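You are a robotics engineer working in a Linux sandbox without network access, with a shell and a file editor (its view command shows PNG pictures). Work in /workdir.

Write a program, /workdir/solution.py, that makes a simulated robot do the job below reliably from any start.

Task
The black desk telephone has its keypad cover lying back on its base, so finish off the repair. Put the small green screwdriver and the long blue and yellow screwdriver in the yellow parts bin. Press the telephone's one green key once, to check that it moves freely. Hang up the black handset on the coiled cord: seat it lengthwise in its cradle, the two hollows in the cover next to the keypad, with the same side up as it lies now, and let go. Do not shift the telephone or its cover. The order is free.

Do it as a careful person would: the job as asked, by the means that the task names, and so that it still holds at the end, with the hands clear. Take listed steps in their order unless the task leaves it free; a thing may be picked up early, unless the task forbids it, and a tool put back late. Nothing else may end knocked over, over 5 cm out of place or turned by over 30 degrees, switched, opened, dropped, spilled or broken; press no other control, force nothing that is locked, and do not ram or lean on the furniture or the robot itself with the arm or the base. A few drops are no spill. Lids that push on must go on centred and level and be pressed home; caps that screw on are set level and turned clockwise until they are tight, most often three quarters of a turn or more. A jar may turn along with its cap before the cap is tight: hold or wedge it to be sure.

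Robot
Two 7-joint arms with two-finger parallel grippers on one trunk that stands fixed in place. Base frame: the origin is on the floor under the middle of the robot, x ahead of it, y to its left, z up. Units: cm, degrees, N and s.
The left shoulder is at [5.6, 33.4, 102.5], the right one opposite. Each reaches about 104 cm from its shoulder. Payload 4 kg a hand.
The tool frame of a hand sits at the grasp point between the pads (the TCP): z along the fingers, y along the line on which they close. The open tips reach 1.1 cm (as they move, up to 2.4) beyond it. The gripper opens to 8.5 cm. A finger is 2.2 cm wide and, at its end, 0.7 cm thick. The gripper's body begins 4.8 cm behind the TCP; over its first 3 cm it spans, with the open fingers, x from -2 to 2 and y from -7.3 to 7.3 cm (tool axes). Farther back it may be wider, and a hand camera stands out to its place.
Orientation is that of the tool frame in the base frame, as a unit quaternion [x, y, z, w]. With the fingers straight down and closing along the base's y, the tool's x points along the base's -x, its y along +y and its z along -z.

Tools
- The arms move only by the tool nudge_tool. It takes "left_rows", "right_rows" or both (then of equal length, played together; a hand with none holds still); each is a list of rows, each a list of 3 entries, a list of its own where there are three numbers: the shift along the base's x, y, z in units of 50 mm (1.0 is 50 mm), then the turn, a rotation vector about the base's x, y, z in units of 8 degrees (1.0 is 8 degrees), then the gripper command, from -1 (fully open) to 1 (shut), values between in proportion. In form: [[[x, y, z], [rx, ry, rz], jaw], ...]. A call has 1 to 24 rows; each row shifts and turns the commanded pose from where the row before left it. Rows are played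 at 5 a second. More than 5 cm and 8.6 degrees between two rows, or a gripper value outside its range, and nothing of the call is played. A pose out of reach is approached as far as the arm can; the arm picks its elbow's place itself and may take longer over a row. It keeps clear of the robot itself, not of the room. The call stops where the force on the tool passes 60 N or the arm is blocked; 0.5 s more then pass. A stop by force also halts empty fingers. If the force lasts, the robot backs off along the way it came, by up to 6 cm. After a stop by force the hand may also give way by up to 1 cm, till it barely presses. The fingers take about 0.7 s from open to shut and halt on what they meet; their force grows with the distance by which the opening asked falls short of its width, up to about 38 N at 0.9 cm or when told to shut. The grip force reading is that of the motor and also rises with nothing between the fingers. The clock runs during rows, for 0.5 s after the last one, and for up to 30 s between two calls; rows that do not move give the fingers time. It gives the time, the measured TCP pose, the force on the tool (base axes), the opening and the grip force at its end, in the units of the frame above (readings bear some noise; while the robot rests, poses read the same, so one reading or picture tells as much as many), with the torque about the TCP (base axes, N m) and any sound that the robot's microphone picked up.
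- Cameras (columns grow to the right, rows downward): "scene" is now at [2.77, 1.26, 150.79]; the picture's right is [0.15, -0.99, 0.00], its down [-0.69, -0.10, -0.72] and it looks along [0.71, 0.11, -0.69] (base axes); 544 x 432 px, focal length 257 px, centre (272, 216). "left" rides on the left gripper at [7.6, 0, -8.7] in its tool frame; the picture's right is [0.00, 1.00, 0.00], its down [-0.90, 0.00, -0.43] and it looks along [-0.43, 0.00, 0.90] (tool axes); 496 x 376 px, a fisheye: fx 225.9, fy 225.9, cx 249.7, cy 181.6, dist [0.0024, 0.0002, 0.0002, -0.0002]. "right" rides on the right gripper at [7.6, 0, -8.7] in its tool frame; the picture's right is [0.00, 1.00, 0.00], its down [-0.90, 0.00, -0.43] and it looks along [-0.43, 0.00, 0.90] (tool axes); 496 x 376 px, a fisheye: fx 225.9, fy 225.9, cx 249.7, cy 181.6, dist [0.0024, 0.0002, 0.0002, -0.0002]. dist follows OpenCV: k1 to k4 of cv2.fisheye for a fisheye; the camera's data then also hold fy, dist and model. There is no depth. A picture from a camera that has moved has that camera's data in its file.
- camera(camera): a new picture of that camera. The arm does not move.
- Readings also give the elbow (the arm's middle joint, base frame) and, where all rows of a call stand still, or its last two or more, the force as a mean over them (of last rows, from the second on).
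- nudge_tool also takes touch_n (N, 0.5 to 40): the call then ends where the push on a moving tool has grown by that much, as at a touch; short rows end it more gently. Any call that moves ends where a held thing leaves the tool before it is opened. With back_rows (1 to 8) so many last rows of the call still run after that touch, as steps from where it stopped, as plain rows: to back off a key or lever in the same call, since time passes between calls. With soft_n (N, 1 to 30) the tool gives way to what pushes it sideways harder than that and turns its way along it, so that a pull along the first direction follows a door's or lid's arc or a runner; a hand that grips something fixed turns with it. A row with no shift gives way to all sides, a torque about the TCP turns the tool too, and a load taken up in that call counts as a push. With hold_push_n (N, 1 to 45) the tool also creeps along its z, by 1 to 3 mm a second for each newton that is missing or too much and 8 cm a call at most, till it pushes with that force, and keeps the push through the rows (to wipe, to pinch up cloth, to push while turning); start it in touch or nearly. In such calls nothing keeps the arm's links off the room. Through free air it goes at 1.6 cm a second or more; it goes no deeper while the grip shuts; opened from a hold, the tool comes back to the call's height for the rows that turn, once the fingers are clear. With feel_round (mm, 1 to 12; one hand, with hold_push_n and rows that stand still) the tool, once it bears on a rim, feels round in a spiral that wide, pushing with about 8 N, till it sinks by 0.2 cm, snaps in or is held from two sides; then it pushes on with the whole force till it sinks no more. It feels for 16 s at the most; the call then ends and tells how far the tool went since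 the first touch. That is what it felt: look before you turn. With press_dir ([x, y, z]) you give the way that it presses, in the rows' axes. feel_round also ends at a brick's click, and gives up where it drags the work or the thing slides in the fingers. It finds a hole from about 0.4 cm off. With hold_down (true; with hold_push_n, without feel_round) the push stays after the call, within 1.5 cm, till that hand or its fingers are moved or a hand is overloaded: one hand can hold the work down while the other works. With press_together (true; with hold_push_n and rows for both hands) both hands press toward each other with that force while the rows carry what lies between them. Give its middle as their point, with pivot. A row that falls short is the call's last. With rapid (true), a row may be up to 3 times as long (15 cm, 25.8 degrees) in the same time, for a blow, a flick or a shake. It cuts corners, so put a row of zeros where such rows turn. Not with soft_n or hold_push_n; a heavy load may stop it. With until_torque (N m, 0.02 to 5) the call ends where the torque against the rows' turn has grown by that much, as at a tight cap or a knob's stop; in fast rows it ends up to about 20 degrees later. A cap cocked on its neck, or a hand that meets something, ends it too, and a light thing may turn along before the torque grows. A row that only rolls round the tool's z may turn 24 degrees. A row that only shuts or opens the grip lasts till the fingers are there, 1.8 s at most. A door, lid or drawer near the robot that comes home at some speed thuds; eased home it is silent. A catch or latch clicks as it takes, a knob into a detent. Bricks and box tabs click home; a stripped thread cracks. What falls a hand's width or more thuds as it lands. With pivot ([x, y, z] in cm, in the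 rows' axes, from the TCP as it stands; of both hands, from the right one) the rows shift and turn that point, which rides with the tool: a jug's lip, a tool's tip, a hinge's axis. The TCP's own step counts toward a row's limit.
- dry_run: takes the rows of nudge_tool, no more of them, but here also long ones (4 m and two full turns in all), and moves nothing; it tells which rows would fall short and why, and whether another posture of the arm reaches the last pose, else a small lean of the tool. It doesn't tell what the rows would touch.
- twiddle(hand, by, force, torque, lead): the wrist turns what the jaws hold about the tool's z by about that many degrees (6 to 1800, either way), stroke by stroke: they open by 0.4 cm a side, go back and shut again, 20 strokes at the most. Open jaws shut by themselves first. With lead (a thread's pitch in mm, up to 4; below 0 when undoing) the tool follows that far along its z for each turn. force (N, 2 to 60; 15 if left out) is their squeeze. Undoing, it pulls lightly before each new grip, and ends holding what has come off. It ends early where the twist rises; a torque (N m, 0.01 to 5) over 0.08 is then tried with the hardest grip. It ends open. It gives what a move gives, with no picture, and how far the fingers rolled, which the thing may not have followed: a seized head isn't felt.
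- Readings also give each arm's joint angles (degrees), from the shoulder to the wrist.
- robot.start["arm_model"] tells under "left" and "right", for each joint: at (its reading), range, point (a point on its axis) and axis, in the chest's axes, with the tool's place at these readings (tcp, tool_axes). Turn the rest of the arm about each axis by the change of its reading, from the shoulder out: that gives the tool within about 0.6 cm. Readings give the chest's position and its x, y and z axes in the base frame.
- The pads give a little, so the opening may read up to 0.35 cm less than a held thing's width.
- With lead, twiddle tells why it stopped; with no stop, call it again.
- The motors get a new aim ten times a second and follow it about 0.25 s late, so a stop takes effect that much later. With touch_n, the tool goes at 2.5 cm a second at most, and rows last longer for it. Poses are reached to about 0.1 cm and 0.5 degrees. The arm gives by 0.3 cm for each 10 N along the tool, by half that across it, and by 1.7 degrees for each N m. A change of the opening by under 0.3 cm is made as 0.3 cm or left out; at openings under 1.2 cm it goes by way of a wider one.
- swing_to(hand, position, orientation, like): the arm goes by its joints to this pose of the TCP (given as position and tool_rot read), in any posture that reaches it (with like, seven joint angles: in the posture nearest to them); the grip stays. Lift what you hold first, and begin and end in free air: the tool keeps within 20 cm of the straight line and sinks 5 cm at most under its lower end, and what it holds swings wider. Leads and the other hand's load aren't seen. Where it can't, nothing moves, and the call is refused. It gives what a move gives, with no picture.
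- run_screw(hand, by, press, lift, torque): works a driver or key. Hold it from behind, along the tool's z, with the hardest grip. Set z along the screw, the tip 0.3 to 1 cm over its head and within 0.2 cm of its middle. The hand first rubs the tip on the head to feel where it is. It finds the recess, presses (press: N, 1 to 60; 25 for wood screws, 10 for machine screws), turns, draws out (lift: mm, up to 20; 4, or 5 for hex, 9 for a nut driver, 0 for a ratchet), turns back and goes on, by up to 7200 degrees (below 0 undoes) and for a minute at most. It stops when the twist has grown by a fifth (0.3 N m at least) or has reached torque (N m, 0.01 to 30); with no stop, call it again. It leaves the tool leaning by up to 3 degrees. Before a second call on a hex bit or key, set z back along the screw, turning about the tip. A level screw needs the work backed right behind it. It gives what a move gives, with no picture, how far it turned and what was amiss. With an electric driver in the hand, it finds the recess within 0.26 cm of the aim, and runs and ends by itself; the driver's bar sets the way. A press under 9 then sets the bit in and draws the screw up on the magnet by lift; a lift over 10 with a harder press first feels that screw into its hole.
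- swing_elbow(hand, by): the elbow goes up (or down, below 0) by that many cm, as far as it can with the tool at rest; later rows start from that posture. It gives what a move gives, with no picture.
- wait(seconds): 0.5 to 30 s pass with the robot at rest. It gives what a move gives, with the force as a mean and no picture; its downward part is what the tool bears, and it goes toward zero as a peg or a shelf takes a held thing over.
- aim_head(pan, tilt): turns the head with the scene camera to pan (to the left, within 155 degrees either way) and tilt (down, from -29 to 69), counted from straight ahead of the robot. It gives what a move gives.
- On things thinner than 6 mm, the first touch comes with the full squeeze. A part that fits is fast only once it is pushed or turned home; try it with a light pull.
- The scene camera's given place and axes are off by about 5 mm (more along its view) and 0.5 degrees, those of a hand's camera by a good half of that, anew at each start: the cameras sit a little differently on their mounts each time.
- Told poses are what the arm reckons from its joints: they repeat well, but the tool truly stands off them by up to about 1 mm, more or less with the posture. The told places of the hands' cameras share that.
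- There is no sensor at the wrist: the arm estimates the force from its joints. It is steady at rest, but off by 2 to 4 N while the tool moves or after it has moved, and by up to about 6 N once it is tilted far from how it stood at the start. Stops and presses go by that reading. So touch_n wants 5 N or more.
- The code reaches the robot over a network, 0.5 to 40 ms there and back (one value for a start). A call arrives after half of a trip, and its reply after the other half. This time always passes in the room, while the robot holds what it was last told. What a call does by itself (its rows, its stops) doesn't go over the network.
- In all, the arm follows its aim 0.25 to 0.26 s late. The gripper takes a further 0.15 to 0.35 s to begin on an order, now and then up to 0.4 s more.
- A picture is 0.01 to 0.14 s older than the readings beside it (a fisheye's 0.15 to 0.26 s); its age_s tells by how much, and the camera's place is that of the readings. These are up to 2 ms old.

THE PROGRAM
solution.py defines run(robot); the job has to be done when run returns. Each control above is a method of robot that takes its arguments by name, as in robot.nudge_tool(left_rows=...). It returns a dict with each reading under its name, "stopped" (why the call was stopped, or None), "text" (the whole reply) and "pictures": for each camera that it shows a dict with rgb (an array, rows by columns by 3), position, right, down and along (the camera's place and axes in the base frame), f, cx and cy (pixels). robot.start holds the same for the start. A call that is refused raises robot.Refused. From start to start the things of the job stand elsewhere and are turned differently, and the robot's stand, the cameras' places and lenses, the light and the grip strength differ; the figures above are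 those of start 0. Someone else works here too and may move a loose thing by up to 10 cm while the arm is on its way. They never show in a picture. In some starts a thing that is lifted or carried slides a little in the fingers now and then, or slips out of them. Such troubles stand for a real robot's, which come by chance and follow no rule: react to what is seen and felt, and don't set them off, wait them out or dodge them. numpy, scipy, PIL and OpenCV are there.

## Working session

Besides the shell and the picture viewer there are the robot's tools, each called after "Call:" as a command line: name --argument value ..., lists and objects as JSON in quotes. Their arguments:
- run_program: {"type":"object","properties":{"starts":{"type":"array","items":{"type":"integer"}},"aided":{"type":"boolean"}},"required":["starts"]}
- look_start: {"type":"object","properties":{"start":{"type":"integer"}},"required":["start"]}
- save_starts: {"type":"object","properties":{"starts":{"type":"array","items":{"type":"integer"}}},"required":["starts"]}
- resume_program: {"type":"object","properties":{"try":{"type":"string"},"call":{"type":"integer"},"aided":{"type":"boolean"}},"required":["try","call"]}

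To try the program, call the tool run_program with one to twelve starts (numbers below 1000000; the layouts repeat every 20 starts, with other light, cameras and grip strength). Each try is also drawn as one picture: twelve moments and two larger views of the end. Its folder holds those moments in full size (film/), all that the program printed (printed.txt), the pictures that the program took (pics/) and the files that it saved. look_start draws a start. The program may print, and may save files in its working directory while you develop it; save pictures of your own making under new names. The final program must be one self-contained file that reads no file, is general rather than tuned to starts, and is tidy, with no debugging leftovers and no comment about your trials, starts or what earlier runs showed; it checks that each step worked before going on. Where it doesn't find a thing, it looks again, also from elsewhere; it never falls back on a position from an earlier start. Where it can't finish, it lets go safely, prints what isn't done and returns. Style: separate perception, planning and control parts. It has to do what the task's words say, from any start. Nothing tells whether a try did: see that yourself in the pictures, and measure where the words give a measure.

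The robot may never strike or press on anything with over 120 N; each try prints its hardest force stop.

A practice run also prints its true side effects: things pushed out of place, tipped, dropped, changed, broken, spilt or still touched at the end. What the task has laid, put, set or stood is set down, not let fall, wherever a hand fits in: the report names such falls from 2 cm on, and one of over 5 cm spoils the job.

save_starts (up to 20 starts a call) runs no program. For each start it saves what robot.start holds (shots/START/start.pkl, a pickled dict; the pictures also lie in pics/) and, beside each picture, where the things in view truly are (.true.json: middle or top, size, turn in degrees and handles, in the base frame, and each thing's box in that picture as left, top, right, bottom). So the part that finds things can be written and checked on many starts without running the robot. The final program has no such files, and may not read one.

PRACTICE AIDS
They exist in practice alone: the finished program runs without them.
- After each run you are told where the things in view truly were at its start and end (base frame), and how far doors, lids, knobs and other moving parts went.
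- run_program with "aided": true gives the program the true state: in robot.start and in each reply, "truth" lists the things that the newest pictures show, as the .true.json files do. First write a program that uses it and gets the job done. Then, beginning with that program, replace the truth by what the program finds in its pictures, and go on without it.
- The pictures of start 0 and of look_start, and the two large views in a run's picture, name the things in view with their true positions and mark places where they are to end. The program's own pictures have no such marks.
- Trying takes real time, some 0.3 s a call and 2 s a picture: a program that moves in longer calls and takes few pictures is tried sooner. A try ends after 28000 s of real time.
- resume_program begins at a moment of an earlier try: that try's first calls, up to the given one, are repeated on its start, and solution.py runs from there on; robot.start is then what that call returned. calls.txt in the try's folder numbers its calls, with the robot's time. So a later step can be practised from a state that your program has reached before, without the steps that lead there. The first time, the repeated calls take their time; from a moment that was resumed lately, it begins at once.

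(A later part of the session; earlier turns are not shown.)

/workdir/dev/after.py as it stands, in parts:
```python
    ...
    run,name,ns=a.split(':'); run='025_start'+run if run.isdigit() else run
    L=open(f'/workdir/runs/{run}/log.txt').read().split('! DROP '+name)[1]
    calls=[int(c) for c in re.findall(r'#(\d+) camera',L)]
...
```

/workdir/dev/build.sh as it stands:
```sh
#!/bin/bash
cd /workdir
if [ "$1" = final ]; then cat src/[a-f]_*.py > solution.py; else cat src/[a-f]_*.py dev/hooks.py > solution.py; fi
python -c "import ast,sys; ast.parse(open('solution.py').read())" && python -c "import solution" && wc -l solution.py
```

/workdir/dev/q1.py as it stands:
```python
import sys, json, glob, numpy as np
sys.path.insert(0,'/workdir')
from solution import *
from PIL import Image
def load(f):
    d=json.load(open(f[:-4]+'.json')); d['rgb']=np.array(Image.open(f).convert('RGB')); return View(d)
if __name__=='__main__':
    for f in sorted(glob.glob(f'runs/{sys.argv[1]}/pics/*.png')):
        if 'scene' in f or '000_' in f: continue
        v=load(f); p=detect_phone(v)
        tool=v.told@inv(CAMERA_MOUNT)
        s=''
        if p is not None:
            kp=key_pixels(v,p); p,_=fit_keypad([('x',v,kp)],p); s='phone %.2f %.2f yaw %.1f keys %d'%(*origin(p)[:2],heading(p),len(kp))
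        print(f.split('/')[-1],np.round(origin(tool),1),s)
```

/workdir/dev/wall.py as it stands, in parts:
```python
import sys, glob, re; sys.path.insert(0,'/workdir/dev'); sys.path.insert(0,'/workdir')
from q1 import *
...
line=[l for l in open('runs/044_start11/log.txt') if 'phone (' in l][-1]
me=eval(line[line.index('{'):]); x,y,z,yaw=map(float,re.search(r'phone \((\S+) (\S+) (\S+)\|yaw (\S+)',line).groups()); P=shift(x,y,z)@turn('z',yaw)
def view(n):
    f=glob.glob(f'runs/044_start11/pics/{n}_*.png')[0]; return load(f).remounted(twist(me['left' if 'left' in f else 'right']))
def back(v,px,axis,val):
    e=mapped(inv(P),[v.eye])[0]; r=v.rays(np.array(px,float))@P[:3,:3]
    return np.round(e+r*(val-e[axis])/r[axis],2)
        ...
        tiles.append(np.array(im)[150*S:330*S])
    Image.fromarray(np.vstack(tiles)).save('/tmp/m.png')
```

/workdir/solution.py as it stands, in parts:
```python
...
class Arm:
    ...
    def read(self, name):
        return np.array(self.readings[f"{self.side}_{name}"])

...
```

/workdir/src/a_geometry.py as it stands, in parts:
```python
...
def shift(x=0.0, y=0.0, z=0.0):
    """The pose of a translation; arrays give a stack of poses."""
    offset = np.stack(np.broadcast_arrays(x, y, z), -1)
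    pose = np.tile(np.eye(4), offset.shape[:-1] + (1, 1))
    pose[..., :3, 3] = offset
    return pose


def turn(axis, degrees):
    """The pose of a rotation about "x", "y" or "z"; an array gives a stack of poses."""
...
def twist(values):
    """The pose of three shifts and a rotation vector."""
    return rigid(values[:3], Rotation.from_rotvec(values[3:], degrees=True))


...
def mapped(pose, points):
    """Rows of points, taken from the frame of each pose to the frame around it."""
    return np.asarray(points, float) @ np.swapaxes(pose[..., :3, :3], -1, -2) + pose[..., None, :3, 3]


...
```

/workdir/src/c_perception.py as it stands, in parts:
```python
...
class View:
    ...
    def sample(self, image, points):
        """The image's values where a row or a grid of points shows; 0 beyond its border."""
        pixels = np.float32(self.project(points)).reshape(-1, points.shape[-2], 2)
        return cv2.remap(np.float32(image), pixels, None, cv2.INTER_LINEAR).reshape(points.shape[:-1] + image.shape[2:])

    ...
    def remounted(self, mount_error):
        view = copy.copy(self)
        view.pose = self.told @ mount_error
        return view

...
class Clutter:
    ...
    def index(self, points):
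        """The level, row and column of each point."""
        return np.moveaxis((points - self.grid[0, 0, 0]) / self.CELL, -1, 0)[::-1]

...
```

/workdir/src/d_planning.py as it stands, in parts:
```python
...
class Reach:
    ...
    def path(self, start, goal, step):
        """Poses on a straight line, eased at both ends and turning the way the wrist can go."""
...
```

Call:
run_program --starts '[11,12,6,14,8]' --aided true

```text
start 11: the program ran to its end; ended at 302 s after 114 calls; force stops 0; side effects: none; picture: runs/045_start11/film.png
truly, at the start (base frame, cm): green screwdriver middle [69.9, 6.7, 75.6], turned -155.0 degrees; parts bin middle [56.9, 18.8, 81.2], turned -45.0 degrees; blue screwdriver middle [66.0, -21.7, 75.9], turned -141.0 degrees; telephone handset middle [37.2, 3.5, 77.0], turned 166.0 degrees; handset cradle top [49.8, -13.4, 77.7], turned -45.0 degrees; coiled cord middle [42.7, 7.0, 75.5]; strip of black tape middle [30.6, -9.1, 75.0], turned -45.0 degrees; telephone cover middle [54.4, -16.3, 78.0], turned -45.0 degrees
truly, at the end (base frame, cm): green screwdriver middle [54.6, 20.5, 76.0], turned 78.0 degrees; parts bin middle [56.9, 18.8, 81.3], turned -45.0 degrees; blue screwdriver middle [66.0, -21.7, 75.9], turned -141.0 degrees; speaker key middle [54.2, -25.5, 78.2], slid to -0.0 (shut 0.0, open 0.2); telephone handset middle [37.2, 3.5, 77.0], turned 166.0 degrees; handset cradle top [49.8, -13.4, 77.7], turned -45.0 degrees
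truly, parts that move: glue gun trigger slides from 0 (shut) to 11 (open) mm: -0 at the start, -0 to -0 on the way, -0 at the end; speaker key slides from 0 (shut) to 2 (open) mm: -0 at the start, -0 to -0 on the way, -0 at the end; hold key slides from 0 (shut) to 2 (open) mm: -0 at the start, -0 to -0 on the way, -0 at the end; memory one key slides from 0 (shut) to 2 (open) mm: -0 at the start, -0 to -0 on the way, -0 at the end; two key slides from 0 (shut) to 2 (open) mm: -0 at the start, -0 to -0 on the way, -0 at the end; mute key slides from 0 (shut) to 2 (open) mm: -0 at the start, -0 to -0 on the way, -0 at the end; exit key slides from 0 (shut) to 2 (open) mm: -0 at the start, -0 to -0 on the way, -0 at the end; three key slides from 0 (shut) to 2 (open) mm: -0 at the start, -0 to -0 on the way, -0 at the end
case green screwdriver back -2 0
Done.
cpu 45 s

start 12: the program ran to its end; ended at 284 s after 112 calls; force stops 0; side effects: none; picture: runs/045_start12/film.png
truly, at the start (base frame, cm): green screwdriver middle [71.0, 12.3, 75.6], turned 95.0 degrees; parts bin middle [60.5, 22.3, 81.2], turned -45.0 degrees; blue screwdriver middle [69.5, -18.2, 75.9], turned -141.0 degrees; telephone handset middle [40.8, 7.0, 77.0], turned 166.0 degrees; handset cradle top [53.4, -9.9, 77.7], turned -45.0 degrees; telephone cover middle [57.9, -12.8, 78.0], turned -45.0 degrees; strip of black tape middle [34.1, -5.6, 75.0], turned -45.0 degrees; telephone base middle [59.6, -11.3, 76.7], turned -46.0 degrees
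truly, at the end (base frame, cm): green screwdriver middle [56.2, 19.3, 76.0], turned -99.0 degrees; parts bin middle [60.5, 22.3, 81.3], turned -45.0 degrees; blue screwdriver middle [69.5, -18.2, 75.9], turned -141.0 degrees; speaker key middle [57.7, -21.9, 78.2], slid to -0.0 (shut 0.0, open 0.2); telephone handset middle [40.8, 7.0, 77.0], turned 166.0 degrees; handset cradle top [53.4, -9.9, 77.7], turned -45.0 degrees
truly, parts that move: multimeter dial turns from 0 (shut) to 90 (open) degrees: -0 at the start, -0 to -0 on the way, -0 at the end; glue gun trigger slides from 0 (shut) to 11 (open) mm: -0 at the start, -0 to -0 on the way, -0 at the end; speaker key slides from 0 (shut) to 2 (open) mm: -0 at the start, -0 to -0 on the way, -0 at the end; two key slides from 0 (shut) to 2 (open) mm: -0 at the start, -0 to -0 on the way, -0 at the end; hold key slides from 0 (shut) to 2 (open) mm: -0 at the start, -0 to -0 on the way, -0 at the end; one key slides from 0 (shut) to 2 (open) mm: -0 at the start, -0 to -0 on the way, -0 at the end; mute key slides from 0 (shut) to 2 (open) mm: -0 at the start, -0 to -0 on the way, -0 at the end; memory one key slides from 0 (shut) to 2 (open) mm: -0 at the start, -0 to -0 on the way, -0 at the end
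case green screwdriver back -4 180
Done.
cpu 40 s

start 6: the program ran to its end; ended at 332 s after 122 calls; force stops 0; side effects: none; picture: runs/045_start6/film.png
truly, at the start (base frame, cm): green screwdriver middle [70.0, 5.5, 75.6], turned -71.0 degrees; parts bin middle [60.4, 22.3, 81.2], turned -45.0 degrees; blue screwdriver middle [69.5, -18.2, 75.9], turned -141.0 degrees; telephone handset middle [40.8, 7.0, 77.0], turned 166.0 degrees; handset cradle top [53.4, -9.8, 77.7], turned -45.0 degrees; telephone cover middle [57.9, -12.8, 78.0], turned -45.0 degrees; strip of black tape middle [34.1, -5.5, 75.0], turned -45.0 degrees; coiled cord middle [46.3, 10.5, 75.5]; telephone base middle [59.6, -11.3, 76.7], turned -46.0 degrees; smartphone middle [70.2, -28.6, 79.5], turned -40.0 degrees
truly, at the end (base frame, cm): green screwdriver middle [65.7, -3.2, 75.6], turned 134.0 degrees; parts bin middle [60.4, 22.3, 81.2], turned -45.0 degrees; blue screwdriver middle [69.5, -18.2, 75.9], turned -141.0 degrees; speaker key middle [57.8, -21.9, 78.2], slid to -0.0 (shut 0.0, open 0.2); telephone handset middle [40.8, 7.0, 77.0], turned 166.0 degrees; handset cradle top [53.4, -9.8, 77.7], turned -45.0 degrees
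truly, parts that move: glue gun trigger slides from 0 (shut) to 11 (open) mm: -0 at the start, -0 to -0 on the way, -0 at the end; speaker key slides from 0 (shut) to 2 (open) mm: -0 at the start, -0 to -0 on the way, -0 at the end; exit key slides from 0 (shut) to 2 (open) mm: -0 at the start, -0 to -0 on the way, -0 at the end; hold key slides from 0 (shut) to 2 (open) mm: -0 at the start, -0 to -0 on the way, -0 at the end; delete key slides from 0 (shut) to 2 (open) mm: -0 at the start, -0 to -0 on the way, -0 at the end; memory one key slides from 0 (shut) to 2 (open) mm: -0 at the start, -0 to -0 on the way, -0 at the end; volume key slides from 0 (shut) to 2 (open) mm: -0 at the start, -0 to -0 on the way, -0 at the end; mute key slides from 0 (shut) to 2 (open) mm: -0 at the start, -0 to -0 on the way, -0 at the end
case green screwdriver back -1 180
Could not put the green screwdriver in the bin: no hand can take the green screwdriver where it lies
Could not put the green screwdriver in the bin: no hand can take the green screwdriver where it lies
Could not put the green screwdriver in the bin: no hand can take the green screwdriver where it lies
Could not put the green screwdriver in the bin: no hand can take the green screwdriver where it lies
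Could not put the green screwdriver in the bin: no hand can take the green screwdriver where it lies
Could not put the green screwdriver in the bin: no hand can take the green screwdriver where it lies
Could not put the green screwdriver in the bin: no hand can take the green screwdriver where it lies
Could not put the green screwdriver in the bin: no hand can take the green screwdriver where it lies
Could not put the green screwdriver in the bin: no hand can take the green screwdriver where it lies
Not done: put the green screwdriver in the bin
cpu 110 s

start 14: the program ran to its end; ended at 286 s after 119 calls; force stops 0; side effects: none; picture: runs/045_start14/film.png
truly, at the start (base frame, cm): green screwdriver middle [73.7, 13.7, 75.6], turned 122.0 degrees; parts bin middle [60.4, 22.3, 81.2], turned -45.0 degrees; blue screwdriver middle [69.5, -18.2, 75.9], turned -141.0 degrees; telephone handset middle [40.8, 7.0, 77.0], turned 166.0 degrees; handset cradle top [53.4, -9.8, 77.7], turned -45.0 degrees; star key middle [52.8, -17.1, 78.2], slid to -0.0 (shut 0.0, open 0.2); zero key middle [54.4, -18.6, 78.2], slid to -0.0 (shut 0.0, open 0.2); seven key middle [54.1, -15.8, 78.3], slid to -0.0 (shut 0.0, open 0.2); eight key middle [55.6, -17.3, 78.3], slid to -0.0 (shut 0.0, open 0.2); telephone cover middle [57.9, -12.8, 78.0], turned -45.0 degrees; strip of black tape middle [34.1, -5.5, 75.0], turned -45.0 degrees; telephone base middle [59.6, -11.3, 76.7], turned -46.0 degrees; coiled cord middle [46.3, 10.5, 75.5]; smartphone middle [70.2, -28.6, 79.5], turned -40.0 degrees
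truly, at the end (base frame, cm): green screwdriver middle [73.7, 13.7, 75.6], turned 122.0 degrees; parts bin middle [60.4, 22.3, 81.3], turned -45.0 degrees; blue screwdriver middle [60.6, 22.5, 76.3], turned 15.0 degrees; speaker key middle [57.7, -21.9, 78.2], slid to -0.0 (shut 0.0, open 0.2); telephone handset middle [40.8, 7.0, 77.0], turned 166.0 degrees; handset cradle top [53.4, -9.8, 77.7], turned -45.0 degrees
truly, parts that move: star key slides from 0 (shut) to 2 (open) mm: -0 at the start, -0 to -0 on the way, -0 at the end; zero key slides from 0 (shut) to 2 (open) mm: -0 at the start, -0 to -0 on the way, -0 at the end; seven key slides from 0 (shut) to 2 (open) mm: -0 at the start, -0 to -0 on the way, -0 at the end; eight key slides from 0 (shut) to 2 (open) mm: -0 at the start, -0 to -0 on the way, -0 at the end; multimeter dial turns from 0 (shut) to 90 (open) degrees: -0 at the start, -0 to -0 on the way, -0 at the end; speaker key slides from 0 (shut) to 2 (open) mm: -0 at the start, -0 to -0 on the way, -0 at the end; hold key slides from 0 (shut) to 2 (open) mm: -0 at the start, -0 to -0 on the way, -0 at the end; memory one key slides from 0 (shut) to 2 (open) mm: -0 at the start, -0 to -0 on the way, -0 at the end
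case blue screwdriver back 0 0
Done.
cpu 50 s

start 8: the program ran to its end; ended at 355 s after 144 calls; force stops 0; side effects: screw was pushed out of place; picture: runs/045_start8/film.png
truly, at the start (base frame, cm): green screwdriver middle [69.3, 7.6, 75.6], turned 33.0 degrees; parts bin middle [56.9, 25.8, 81.2], turned -45.0 degrees; blue screwdriver middle [66.0, -14.7, 75.9], turned -141.0 degrees; speaker key middle [54.2, -18.4, 78.2], slid to -0.0 (shut 0.0, open 0.2); telephone handset middle [37.2, 10.6, 77.0], turned 166.0 degrees; handset cradle top [49.8, -6.3, 77.7], turned -45.0 degrees; star key middle [49.2, -13.5, 78.2], slid to -0.0 (shut 0.0, open 0.2); zero key middle [50.8, -15.1, 78.2], slid to -0.0 (shut 0.0, open 0.2); seven key middle [50.5, -12.2, 78.3], slid to -0.0 (shut 0.0, open 0.2); eight key middle [52.1, -13.8, 78.3], slid to -0.0 (shut 0.0, open 0.2); hash key middle [52.4, -16.7, 78.2], slid to -0.0 (shut 0.0, open 0.2); four key middle [51.8, -10.9, 78.5], slid to -0.0 (shut 0.0, open 0.2); nine key middle [53.7, -15.4, 78.3], slid to -0.0 (shut 0.0, open 0.2); five key middle [53.4, -12.5, 78.5], slid to -0.0 (shut 0.0, open 0.2); one key middle [53.1, -9.7, 78.7], slid to -0.0 (shut 0.0, open 0.2); six key middle [55.0, -14.1, 78.5], slid to -0.0 (shut 0.0, open 0.2)
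truly, at the end (base frame, cm): green screwdriver middle [69.4, 7.7, 75.6], turned 32.0 degrees; parts bin middle [56.9, 25.8, 81.3], turned -45.0 degrees; blue screwdriver middle [57.1, 27.2, 76.3], turned 77.0 degrees; speaker key middle [54.2, -18.4, 78.2], slid to -0.0 (shut 0.0, open 0.2); telephone handset middle [37.2, 10.6, 77.0], turned 166.0 degrees; handset cradle top [49.8, -6.3, 77.7], turned -45.0 degrees
truly, parts that move: speaker key slides from 0 (shut) to 2 (open) mm: -0 at the start, -0 to -0 on the way, -0 at the end; star key slides from 0 (shut) to 2 (open) mm: -0 at the start, -0 to -0 on the way, -0 at the end; zero key slides from 0 (shut) to 2 (open) mm: -0 at the start, -0 to -0 on the way, -0 at the end; seven key slides from 0 (shut) to 2 (open) mm: -0 at the start, -0 to -0 on the way, -0 at the end; eight key slides from 0 (shut) to 2 (open) mm: -0 at the start, -0 to -0 on the way, -0 at the end; hash key slides from 0 (shut) to 2 (open) mm: -0 at the start, -0 to -0 on the way, -0 at the end; four key slides from 0 (shut) to 2 (open) mm: -0 at the start, -0 to -0 on the way, -0 at the end; nine key slides from 0 (shut) to 2 (open) mm: -0 at the start, -0 to -0 on the way, -0 at the end
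case blue screwdriver back -4 180
Done.
cpu 64 s
```

```bash
cd /workdir && sed -n '/lay_on_table/,$p' runs/045_start8/log.txt | grep -v "parts bin\|refine\|swing_to\|green screwdriver" | cut -c1-190 | head -110; ls runs/045_start8/pics/*.png | sed 's/.*\///' | tr '\n' ' '
```

```text
> lay_on_table (66.93 0.95 77.72|yaw 134.7 pitch 6.0)
  > carry (66.93 0.95 85.72|yaw 134.7 pitch 6.0)
    #69 nudge_tool R t=174 rows 4 at [72.66, -3.98, 91.58] F [0.1, -0.1, -2.3] w 2.62 j3 5 | blue  [5.9, -0.1, 0.9] span 5.1
    #70 nudge_tool R t=178 rows 18 at [70.86, -2.38, 91.96] F [-1.6, -0.1, -1.7] w 2.62 j3 -7 | blue  [5.9, -0.3, 0.8] span 5.5
    #71 nudge_tool R t=182 rows 18 at [68.34, -0.27, 91.65] F [-0.7, -0.3, -1.7] w 2.62 j3 -23 | blue  [6.0, -0.2, 0.8] span 3.5
    #72 swing_elbow R t=183 at [68.27, -0.19, 91.66] F [-0.3, 0.5, -0.8] w 2.62 j3 -12 | blue  [6.0, -0.1, 0.8] span 3.5
    #73 nudge_tool R t=187 rows 14 at [66.95, 0.94, 91.68] F [2.0, -2.9, -0.9] w 2.62 j3 -20 | blue  [6.0, -0.1, 0.9] span 5.2
    #74 nudge_tool R t=188 rows 4 at [66.89, 0.87, 85.53] F [-0.7, -0.6, -1.1] w 2.62 j3 -19 | blue  [6.0, -0.2, 0.8] span 4.5
  > feel_toward (66.93 0.95 77.72|yaw 134.7 pitch 6.0)
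    #75 nudge_tool R t=193 rows 21 at [66.94, 0.88, 77.55] F [0.1, 1.0, -1.1] w 2.62 j3 -18 | green [3.3, 6.6, 1.1] span 2.1 | blue  [6.0, -0.1, 0.9] span 4.6
  < feel_toward 0.18
  > let_go
    #76 nudge_tool R t=194 rows 3 at [66.94, 0.88, 77.57] F [0.4, 1.2, 0.0] w 4.35 j3 -18 | green [3.3, 6.6, 1.2] span 2.1 | blue  [6.0, -0.2, 1.1] span 4.0
    #77 nudge_tool R t=197 rows 9 at [66.89, 0.93, 87.35] F [-0.9, -1.5, -1.6] w 4.35 j3 -18
    #78 nudge_tool R t=198 rows 3 at [66.88, 0.9, 95.35] F [0.6, -1.9, -1.1] w 4.35 j3 -19
    #79 nudge_tool R t=200 rows 3 at [66.9, 0.92, 95.46] F [2.1, -1.4, -0.4] w 8.51 j3 -19
#82 nudge_tool L t=212 rows 3 at [70.42, 3.95, 95.67] F [-0.9, -1.2, 1.4] w 1.98 j3 3
#83 nudge_tool L t=214 rows 6 at [70.42, 4.0, 85.6] F [-0.6, -0.2, 0.0] w 1.98 j3 3 | green [1.3, -3.4, 10.1] span 2.1
> feel_toward (70.42 3.96 77.64|yaw 44.9 pitch -3.0)
  #84 nudge_tool L t=219 rows 21 at [70.4, 3.99, 77.64] F [-0.8, -1.3, 0.8] w 1.98 j3 1 | green [1.8, -3.3, 2.1] span 2.1 | blue  [-5.0, -6.2, 1.4] span 4.0
< feel_toward 0.04
#85 nudge_tool L t=224 rows 24 at [67.65, 1.2, 77.69] F [0.0, -0.6, -0.3] w 1.98 j3 1 | green [5.7, -3.4, 2.4] span 2.1 | blue  [-1.8, -6.1, 1.7] span 4.0
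#86 nudge_tool L t=227 rows 12 at [66.68, 0.4, 77.68] F [0.3, 4.2, 2.3] w 1.98 j3 2 | green [7.0, -3.2, 2.5] span 2.1 | blue  [-3.5, -6.2, 1.5] span 4.3
#87 nudge_tool L t=228 rows 3 at [67.19, 0.78, 77.63] F [-0.6, -0.7, 0.3] w 1.98 j3 1 | green [6.3, -3.3, 2.4] span 2.1 | blue  [-4.0, -6.4, 1.5] span 4.0
#88 nudge_tool L t=232 rows 16 at [67.22, 0.82, 95.17] F [-0.9, -0.8, -0.7] w 1.98 j3 2
#89 nudge_tool L t=232 rows 1 at [67.27, 0.82, 95.5] F [-0.4, -0.8, -0.8] w 1.98 j3 2
#90 nudge_tool L t=234 rows 3 at [67.27, 0.82, 95.52] F [-0.6, -0.7, -0.7] w 8.51 j3 2
! STAGED blue screwdriver (60.61 2.62 75.90|yaw 134.9 pitch 3.0)
> stow blue screwdriver
  > check_bin
    #93 camera left
      locate blue screwdriver (59.18 1.41 75.90|yaw 148.6 pitch 3.0)
      in bin []
  > pick_up blue screwdriver function
    > hover_over blue screwdriver function
      > find blue screwdriver
        #96 camera left
          locate blue screwdriver (59.74 2.42 75.90|yaw 144.3 pitch 3.0)
      > calibrate left
        #99 camera left
          locate blue screwdriver (59.73 2.42 75.90|yaw 144.2 pitch 3.0)
      #100 nudge_tool L t=259 rows 3 at [53.81, 6.6, 95.2] F [-0.4, -0.8, 1.0] w 1.98 j3 -1
      #101 nudge_tool L t=261 rows 6 at [53.87, 6.81, 85.55] F [-0.6, -1.1, 1.3] w 1.98 j3 -1
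    < hover_over Grasp('left', 7.5, 180, -6) open 2.0 cost 4.55 tool (53.83 6.67 77.55|yaw -35.8 pitch 6.0)
    > close_on blue screwdriver Grasp('left', 7.5, 180, -6) open 2.0 cost 4.55 tool (53.83 6.67 77.55|yaw -35.8 pitch 6.0)
      > feel_toward (53.83 6.67 77.54|yaw -35.8 pitch 6.0)
        #102 nudge_tool L t=265 rows 21 at [53.85, 6.71, 77.53] F [-0.1, -0.1, 0.5] w 1.98 j3 -1 | blue  [7.5, -0.1, 0.8] span 4.0
      < feel_toward 0.04
      #104 camera left
      #105 nudge_tool L t=268 rows 3 at [53.89, 6.73, 77.62] F [0.9, 0.8, 1.3] w 0.51 j3 -1 | blue  [7.5, -0.0, 0.8] span 4.7
    < close_on True
    > feel_toward (57.50 8.34 77.85|yaw -39.8 pitch 6.0)
      #106 nudge_tool L t=272 rows 11 at [57.53, 8.46, 77.84] F [-0.6, -1.3, -1.2] w 0.51 j3 -2 | blue  [7.5, -0.1, 0.8] span 4.8
    < feel_toward 0.12
    > let_go 0.80
      #107 nudge_tool L t=274 rows 3 at [57.51, 8.43, 77.86] F [-0.4, -0.4, -0.1] w 1.41 j3 -2 | blue  [7.5, -0.3, 1.2] span 4.0
      #108 nudge_tool L t=278 rows 16 at [57.54, 8.41, 95.23] F [1.0, -1.7, -0.1] w 1.41 j3 -2
      #109 nudge_tool L t=280 rows 3 at [57.54, 8.41, 95.24] F [1.0, -1.7, 0.2] w 8.51 j3 -2
    > hover_over blue screwdriver function
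      > find blue screwdriver
        #112 camera left
          locate blue screwdriver (63.26 3.93 75.90|yaw 141.5 pitch 3.0)
      > calibrate left
        #115 camera left
          locate blue screwdriver (63.26 4.05 75.90|yaw 140.1 pitch 3.0)
      #116 nudge_tool L t=299 rows 3 at [67.52, 0.7, 95.67] F [-0.2, -0.8, 0.8] w 4.13 j3 -2
      #117 nudge_tool L t=301 rows 6 at [67.41, 0.59, 85.82] F [-0.6, -0.7, 1.4] w 4.13 j3 -3 | blue  [-7.2, -0.5, 8.6] span 4.0
        #119 camera left
          locate blue screwdriver (63.28 4.01 75.90|yaw 140.7 pitch 3.0)
      #120 nudge_tool L t=307 rows 1 at [67.5, 0.63, 85.81] F [-0.7, -1.3, 1.5] w 4.13 j3 -3 | blue  [-7.3, -0.5, 8.6] span 4.0
    < hover_over Grasp('left', -5.7, 180, 12) open 4.1 cost 0.18 tool (67.51 0.68 77.69|yaw -38.5 pitch -12.0)
    > close_on blue screwdriver Grasp('left', -5.7, 180, 12) open 4.1 cost 0.18 tool (67.51 0.68 77.69|yaw -38.5 pitch -12.0)
      > feel_toward (67.51 0.67 77.63|yaw -38.5 pitch -12.0)
        #121 nudge_tool L t=312 rows 21 at [67.47, 0.6, 77.69] F [-0.8, -0.6, -0.1] w 4.13 j3 -2 | green [-3.3, -6.8, 1.0] span 2.1 | blue  [-5.6, -0.0, 0.6] span 4.0
      < feel_toward 0.11
      #123 camera left
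      #124 nudge_tool L t=313 rows 1 at [67.48, 0.6, 77.73] F [-0.8, -0.6, 0.0] w 4.13 j3 -2 | green [-3.3, -6.8, 1.0] span 2.1 | blue  [-5.6, -0.0, 0.7] span 4.0
      #125 nudge_tool L t=315 rows 3 at [67.49, 0.6, 77.74] F [-0.6, -0.6, 0.4] w 2.69 j3 -2 | green [-3.3, -6.8, 1.0] span 2.1 | blue  [-5.6, -0.0, 0.7] span 4.0
    < close_on True
    #126 nudge_tool L t=317 rows 7 at [67.51, 0.64, 85.76] F [0.2, -1.3, -1.9] w 2.69 j3 -1 | blue  [-5.6, 0.0, 0.7] span 4.1
  > lower_into_bin 3.50
    > look_at_load
      #128 camera left
        fit_held [0.1s] told (63.28 3.99 83.90|yaw 140.5 pitch 3.0) fitted (63.34 3.90 83.91|yaw 140.4 pitch 3.0) rel (-0.11 0.03 0.00|yaw -0.0 pitch 0.0) fit 0.99
    < look_at_load View
      into_bin Placement(1.22 tool (55.40 22.18 78.35|yaw -105.5 pitch -11.9) thing (56.91 27.23 76.58|yaw 75.8 pitch 3.0))
    > carry (54.85 21.61 92.15|yaw -105.5 pitch -11.9)
      #129 nudge_tool L t=319 rows 4 at [67.45, 0.68, 91.69] F [-0.3, -0.5, -1.4] w 2.69 j3 -1 | blue  [-5.5, 0.0, 0.7] span 4.1
      #130 nudge_tool L t=323 rows 13 at [54.76, 21.52, 92.2] F [-0.1, -0.7, -1.4] w 2.69 j3 -26 | blue  [-5.7, 0.0, 0.6] span 4.7
      #131 swing_elbow L t=324 at [54.8, 21.51, 92.17] F [-0.8, 0.0, -0.4] w 2.69 j3 -11 | blue  [-5.6, 0.0, 0.7] span 4.7
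    > look_at_load
      #133 camera left
        fit_held [0.1s] told (56.31 26.58 90.37|yaw 76.0 pitch 3.2) fitted (56.29 26.59 90.37|yaw 76.1 pitch 3.2) rel (0.01 0.02 -0.00|yaw 0.1 pitch 0.0) fit 0.98
    < look_at_load View
      into_bin Placement(1.24 tool (55.40 22.18 78.35|yaw -105.6 pitch -11.9) thing (56.91 27.24 76.58|yaw 75.8 pitch 3.0))
    > carry (54.84 21.60 92.15|yaw -105.6 pitch -11.9)
      #134 nudge_tool L t=326 rows 1 at [54.81, 21.53, 92.16] F [-0.9, -0.1, -0.4] w 2.69 j3 -12 | blue  [-5.7, 0.1, 0.7] span 4.7
    > feel_toward (54.84 21.60 86.35|yaw -105.6 pitch -11.9)
      #135 nudge_tool L t=330 rows 16 at [54.82, 21.55, 86.44] F [-0.5, 0.6, 0.7] w 2.69 j3 -12 | blue  [-5.6, 0.1, 0.7] span 4.7
    < feel_toward 0.11
    > feel_toward (55.40 22.18 86.35|yaw -105.6 pitch -11.9)
      #136 nudge_tool L t=331 rows 3 at [55.41, 22.19, 86.42] F [-0.1, -1.3, 0.1] w 2.69 j3 -12 | blue  [-5.6, 0.0, 0.7] span 4.7
    < feel_toward 0.07
    > feel_toward (55.40 22.18 78.35|yaw -105.6 pitch -11.9)
      #137 nudge_tool L t=335 rows 21 at [55.35, 22.08, 78.37] F [-1.6, -0.3, 0.5] w 2.69 j3 -13 | blue  [-5.6, -0.0, 0.7] span 4.7
    < feel_toward 0.12
    > let_go
      #138 nudge_tool L t=337 rows 3 at [55.36, 22.11, 78.39] F [-1.5, -0.4, 1.0] w 4.35 j3 -13 | blue  [-5.7, -0.2, 1.0] span 4.0
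      #139 nudge_tool L t=341 rows 16 at [55.39, 22.14, 96.2] F [-0.7, -0.7, -0.1] w 4.35 j3 -12
      #140 nudge_tool L t=342 rows 3 at [55.38, 22.14, 96.22] F [-0.8, -0.8, -0.1] w 8.51 j3 -12
000_left.png 000_right.png 000_scene.png 007_scene.png 011_left.png 015_left.png 019_left.png 024_right.png 028_right.png 032_right.png 036_right.png 040_right.png 043_right.png 047_right.png 052_right.png 057_right.png 068_right.png 072_right.png 077_right.png 082_right.png 087_right.png 118_left.png 121_left.png 125_left.png 131_left.png 140_left.png 143_left.png 148_left.png 152_left.png 158_left.png 163_left.png 174_left.png 
```

```bash
cd /workdir && cat > dev/rect.py <<'E'
import sys, glob, re; sys.path.insert(0,'/workdir/dev'); sys.path.insert(0,'/workdir')
from q1 import *
from PIL import Image, ImageDraw
run=sys.argv[1]
line=[l for l in open(f'runs/{run}/log.txt') if 'phone (' in l and 'keys' in l][-1]
me=eval(line[line.index('{'):]); x,y,z,yaw=map(float,re.search(r'phone \((\S+) (\S+) (\S+)\|yaw (\S+)',line).groups()); P=shift(x,y,z)@turn('z',yaw)
tiles=[]
for n in sys.argv[2:]:
    f=glob.glob(f'runs/{run}/pics/{n}_*.png')[0]; v=load(f).remounted(twist(me['left' if 'left' in f else 'right']))
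    xs,ys=np.meshgrid(np.arange(-24,4,0.06),np.arange(26,0,-0.06))
    im=Image.fromarray(np.uint8(np.clip(v.sample(v.rgb,mapped(P,np.stack([xs,ys,0*xs+0.1],-1))),0,1)*255)); d=ImageDraw.Draw(im)
    for x in range(-20,4,5): d.text(((x+24)/0.06,12),'|%d'%x,fill=(200,0,0))
    for y in range(5,26,5): d.text((2,(26-y)/0.06-5),'-%d'%y,fill=(200,0,0))
    d.text((2,0),f,fill=(0,0,255)); tiles.append(np.array(im))
while len(tiles)%3: tiles.append(0*tiles[0])
Image.fromarray(np.vstack([np.hstack(tiles[i:i+3]) for i in range(0,len(tiles),3)])).save('/tmp/m.png')
E
python dev/rect.py 045_start8 036 121 125 140 143 174
```

```text
(no output)
```

View /tmp/m.png

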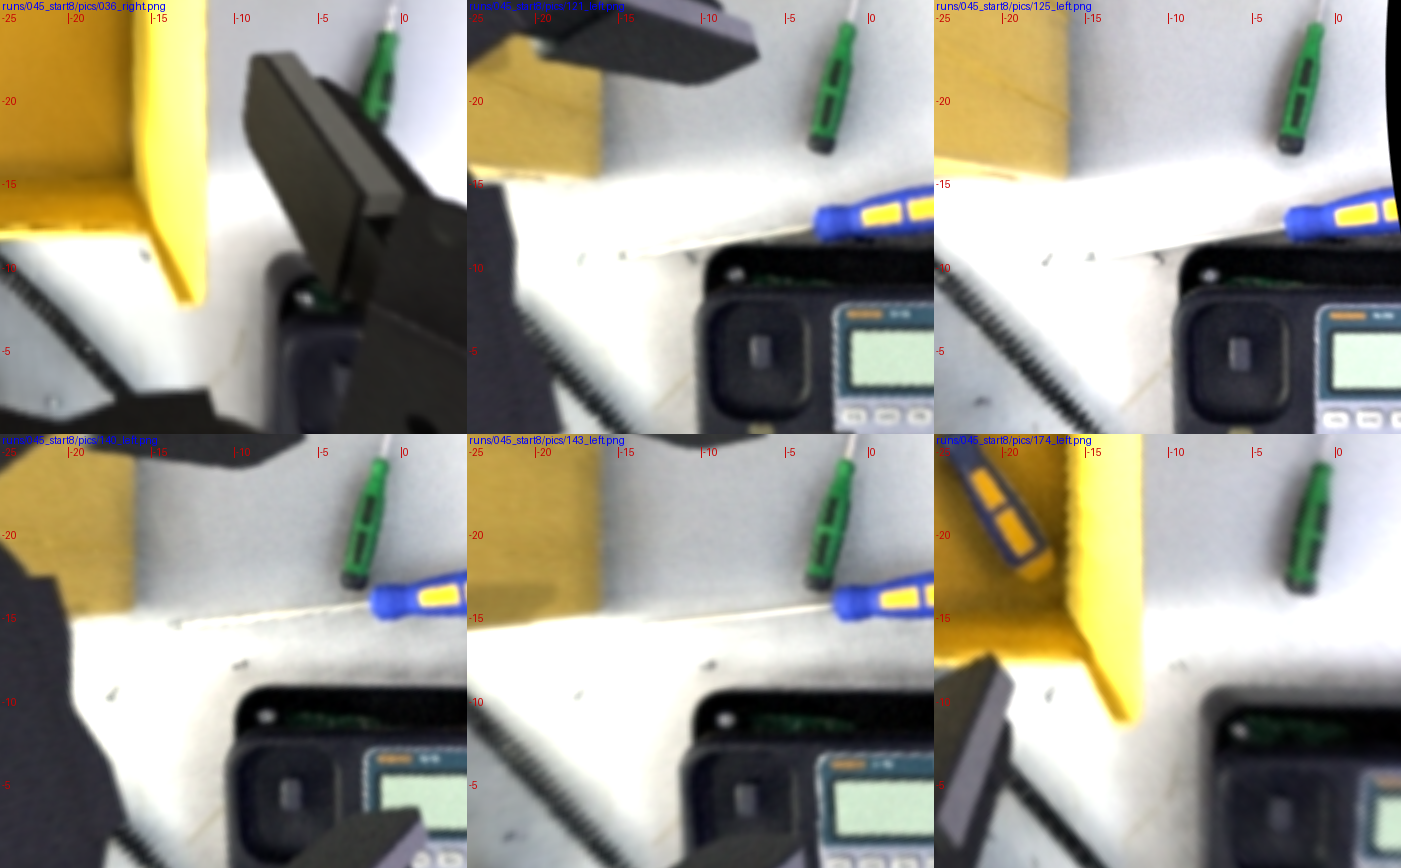

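```bash
cd /workdir && python - <<'E'
import sys; sys.path.insert(0,'dev'); sys.argv=['x']
from wall import *
v=view('115')
for px in ((18,194),(20,222.5)): print(back(v,px,2,0.1))
E
dev/build.sh final; awk 'length>120' solution.py | wc -l; python -m pyflakes solution.py 2>&1 | head; grep -n "open(\|print(" solution.py; python - <<'E'
import ast,re
s=open('/workdir/solution.py').read(); t=ast.parse(s)
names=[n.name for n in ast.walk(t) if isinstance(n,(ast.FunctionDef,ast.ClassDef))]+[x.id for n in t.body if isinstance(n,ast.Assign) for y in n.targets for x in ast.walk(y) if isinstance(x,ast.Name)]
print([n for n in set(names) if len(re.findall(r'\b'+n+r'\b',s))<2])
E
md5sum solution.py
```

```text
[-13.42  14.14   0.1 ]
[-15.81  10.72   0.1 ]
1955 solution.py
0
python3.13: No module named pyflakes
1939:            print(f"Could not {name}: {setback}")
1951:        print("Not done: " + "; ".join(self.open_steps()) if self.open_steps() else "Done.")
['run']
2e300e9e28faa4757211cc3660a53b54  solution.py
```

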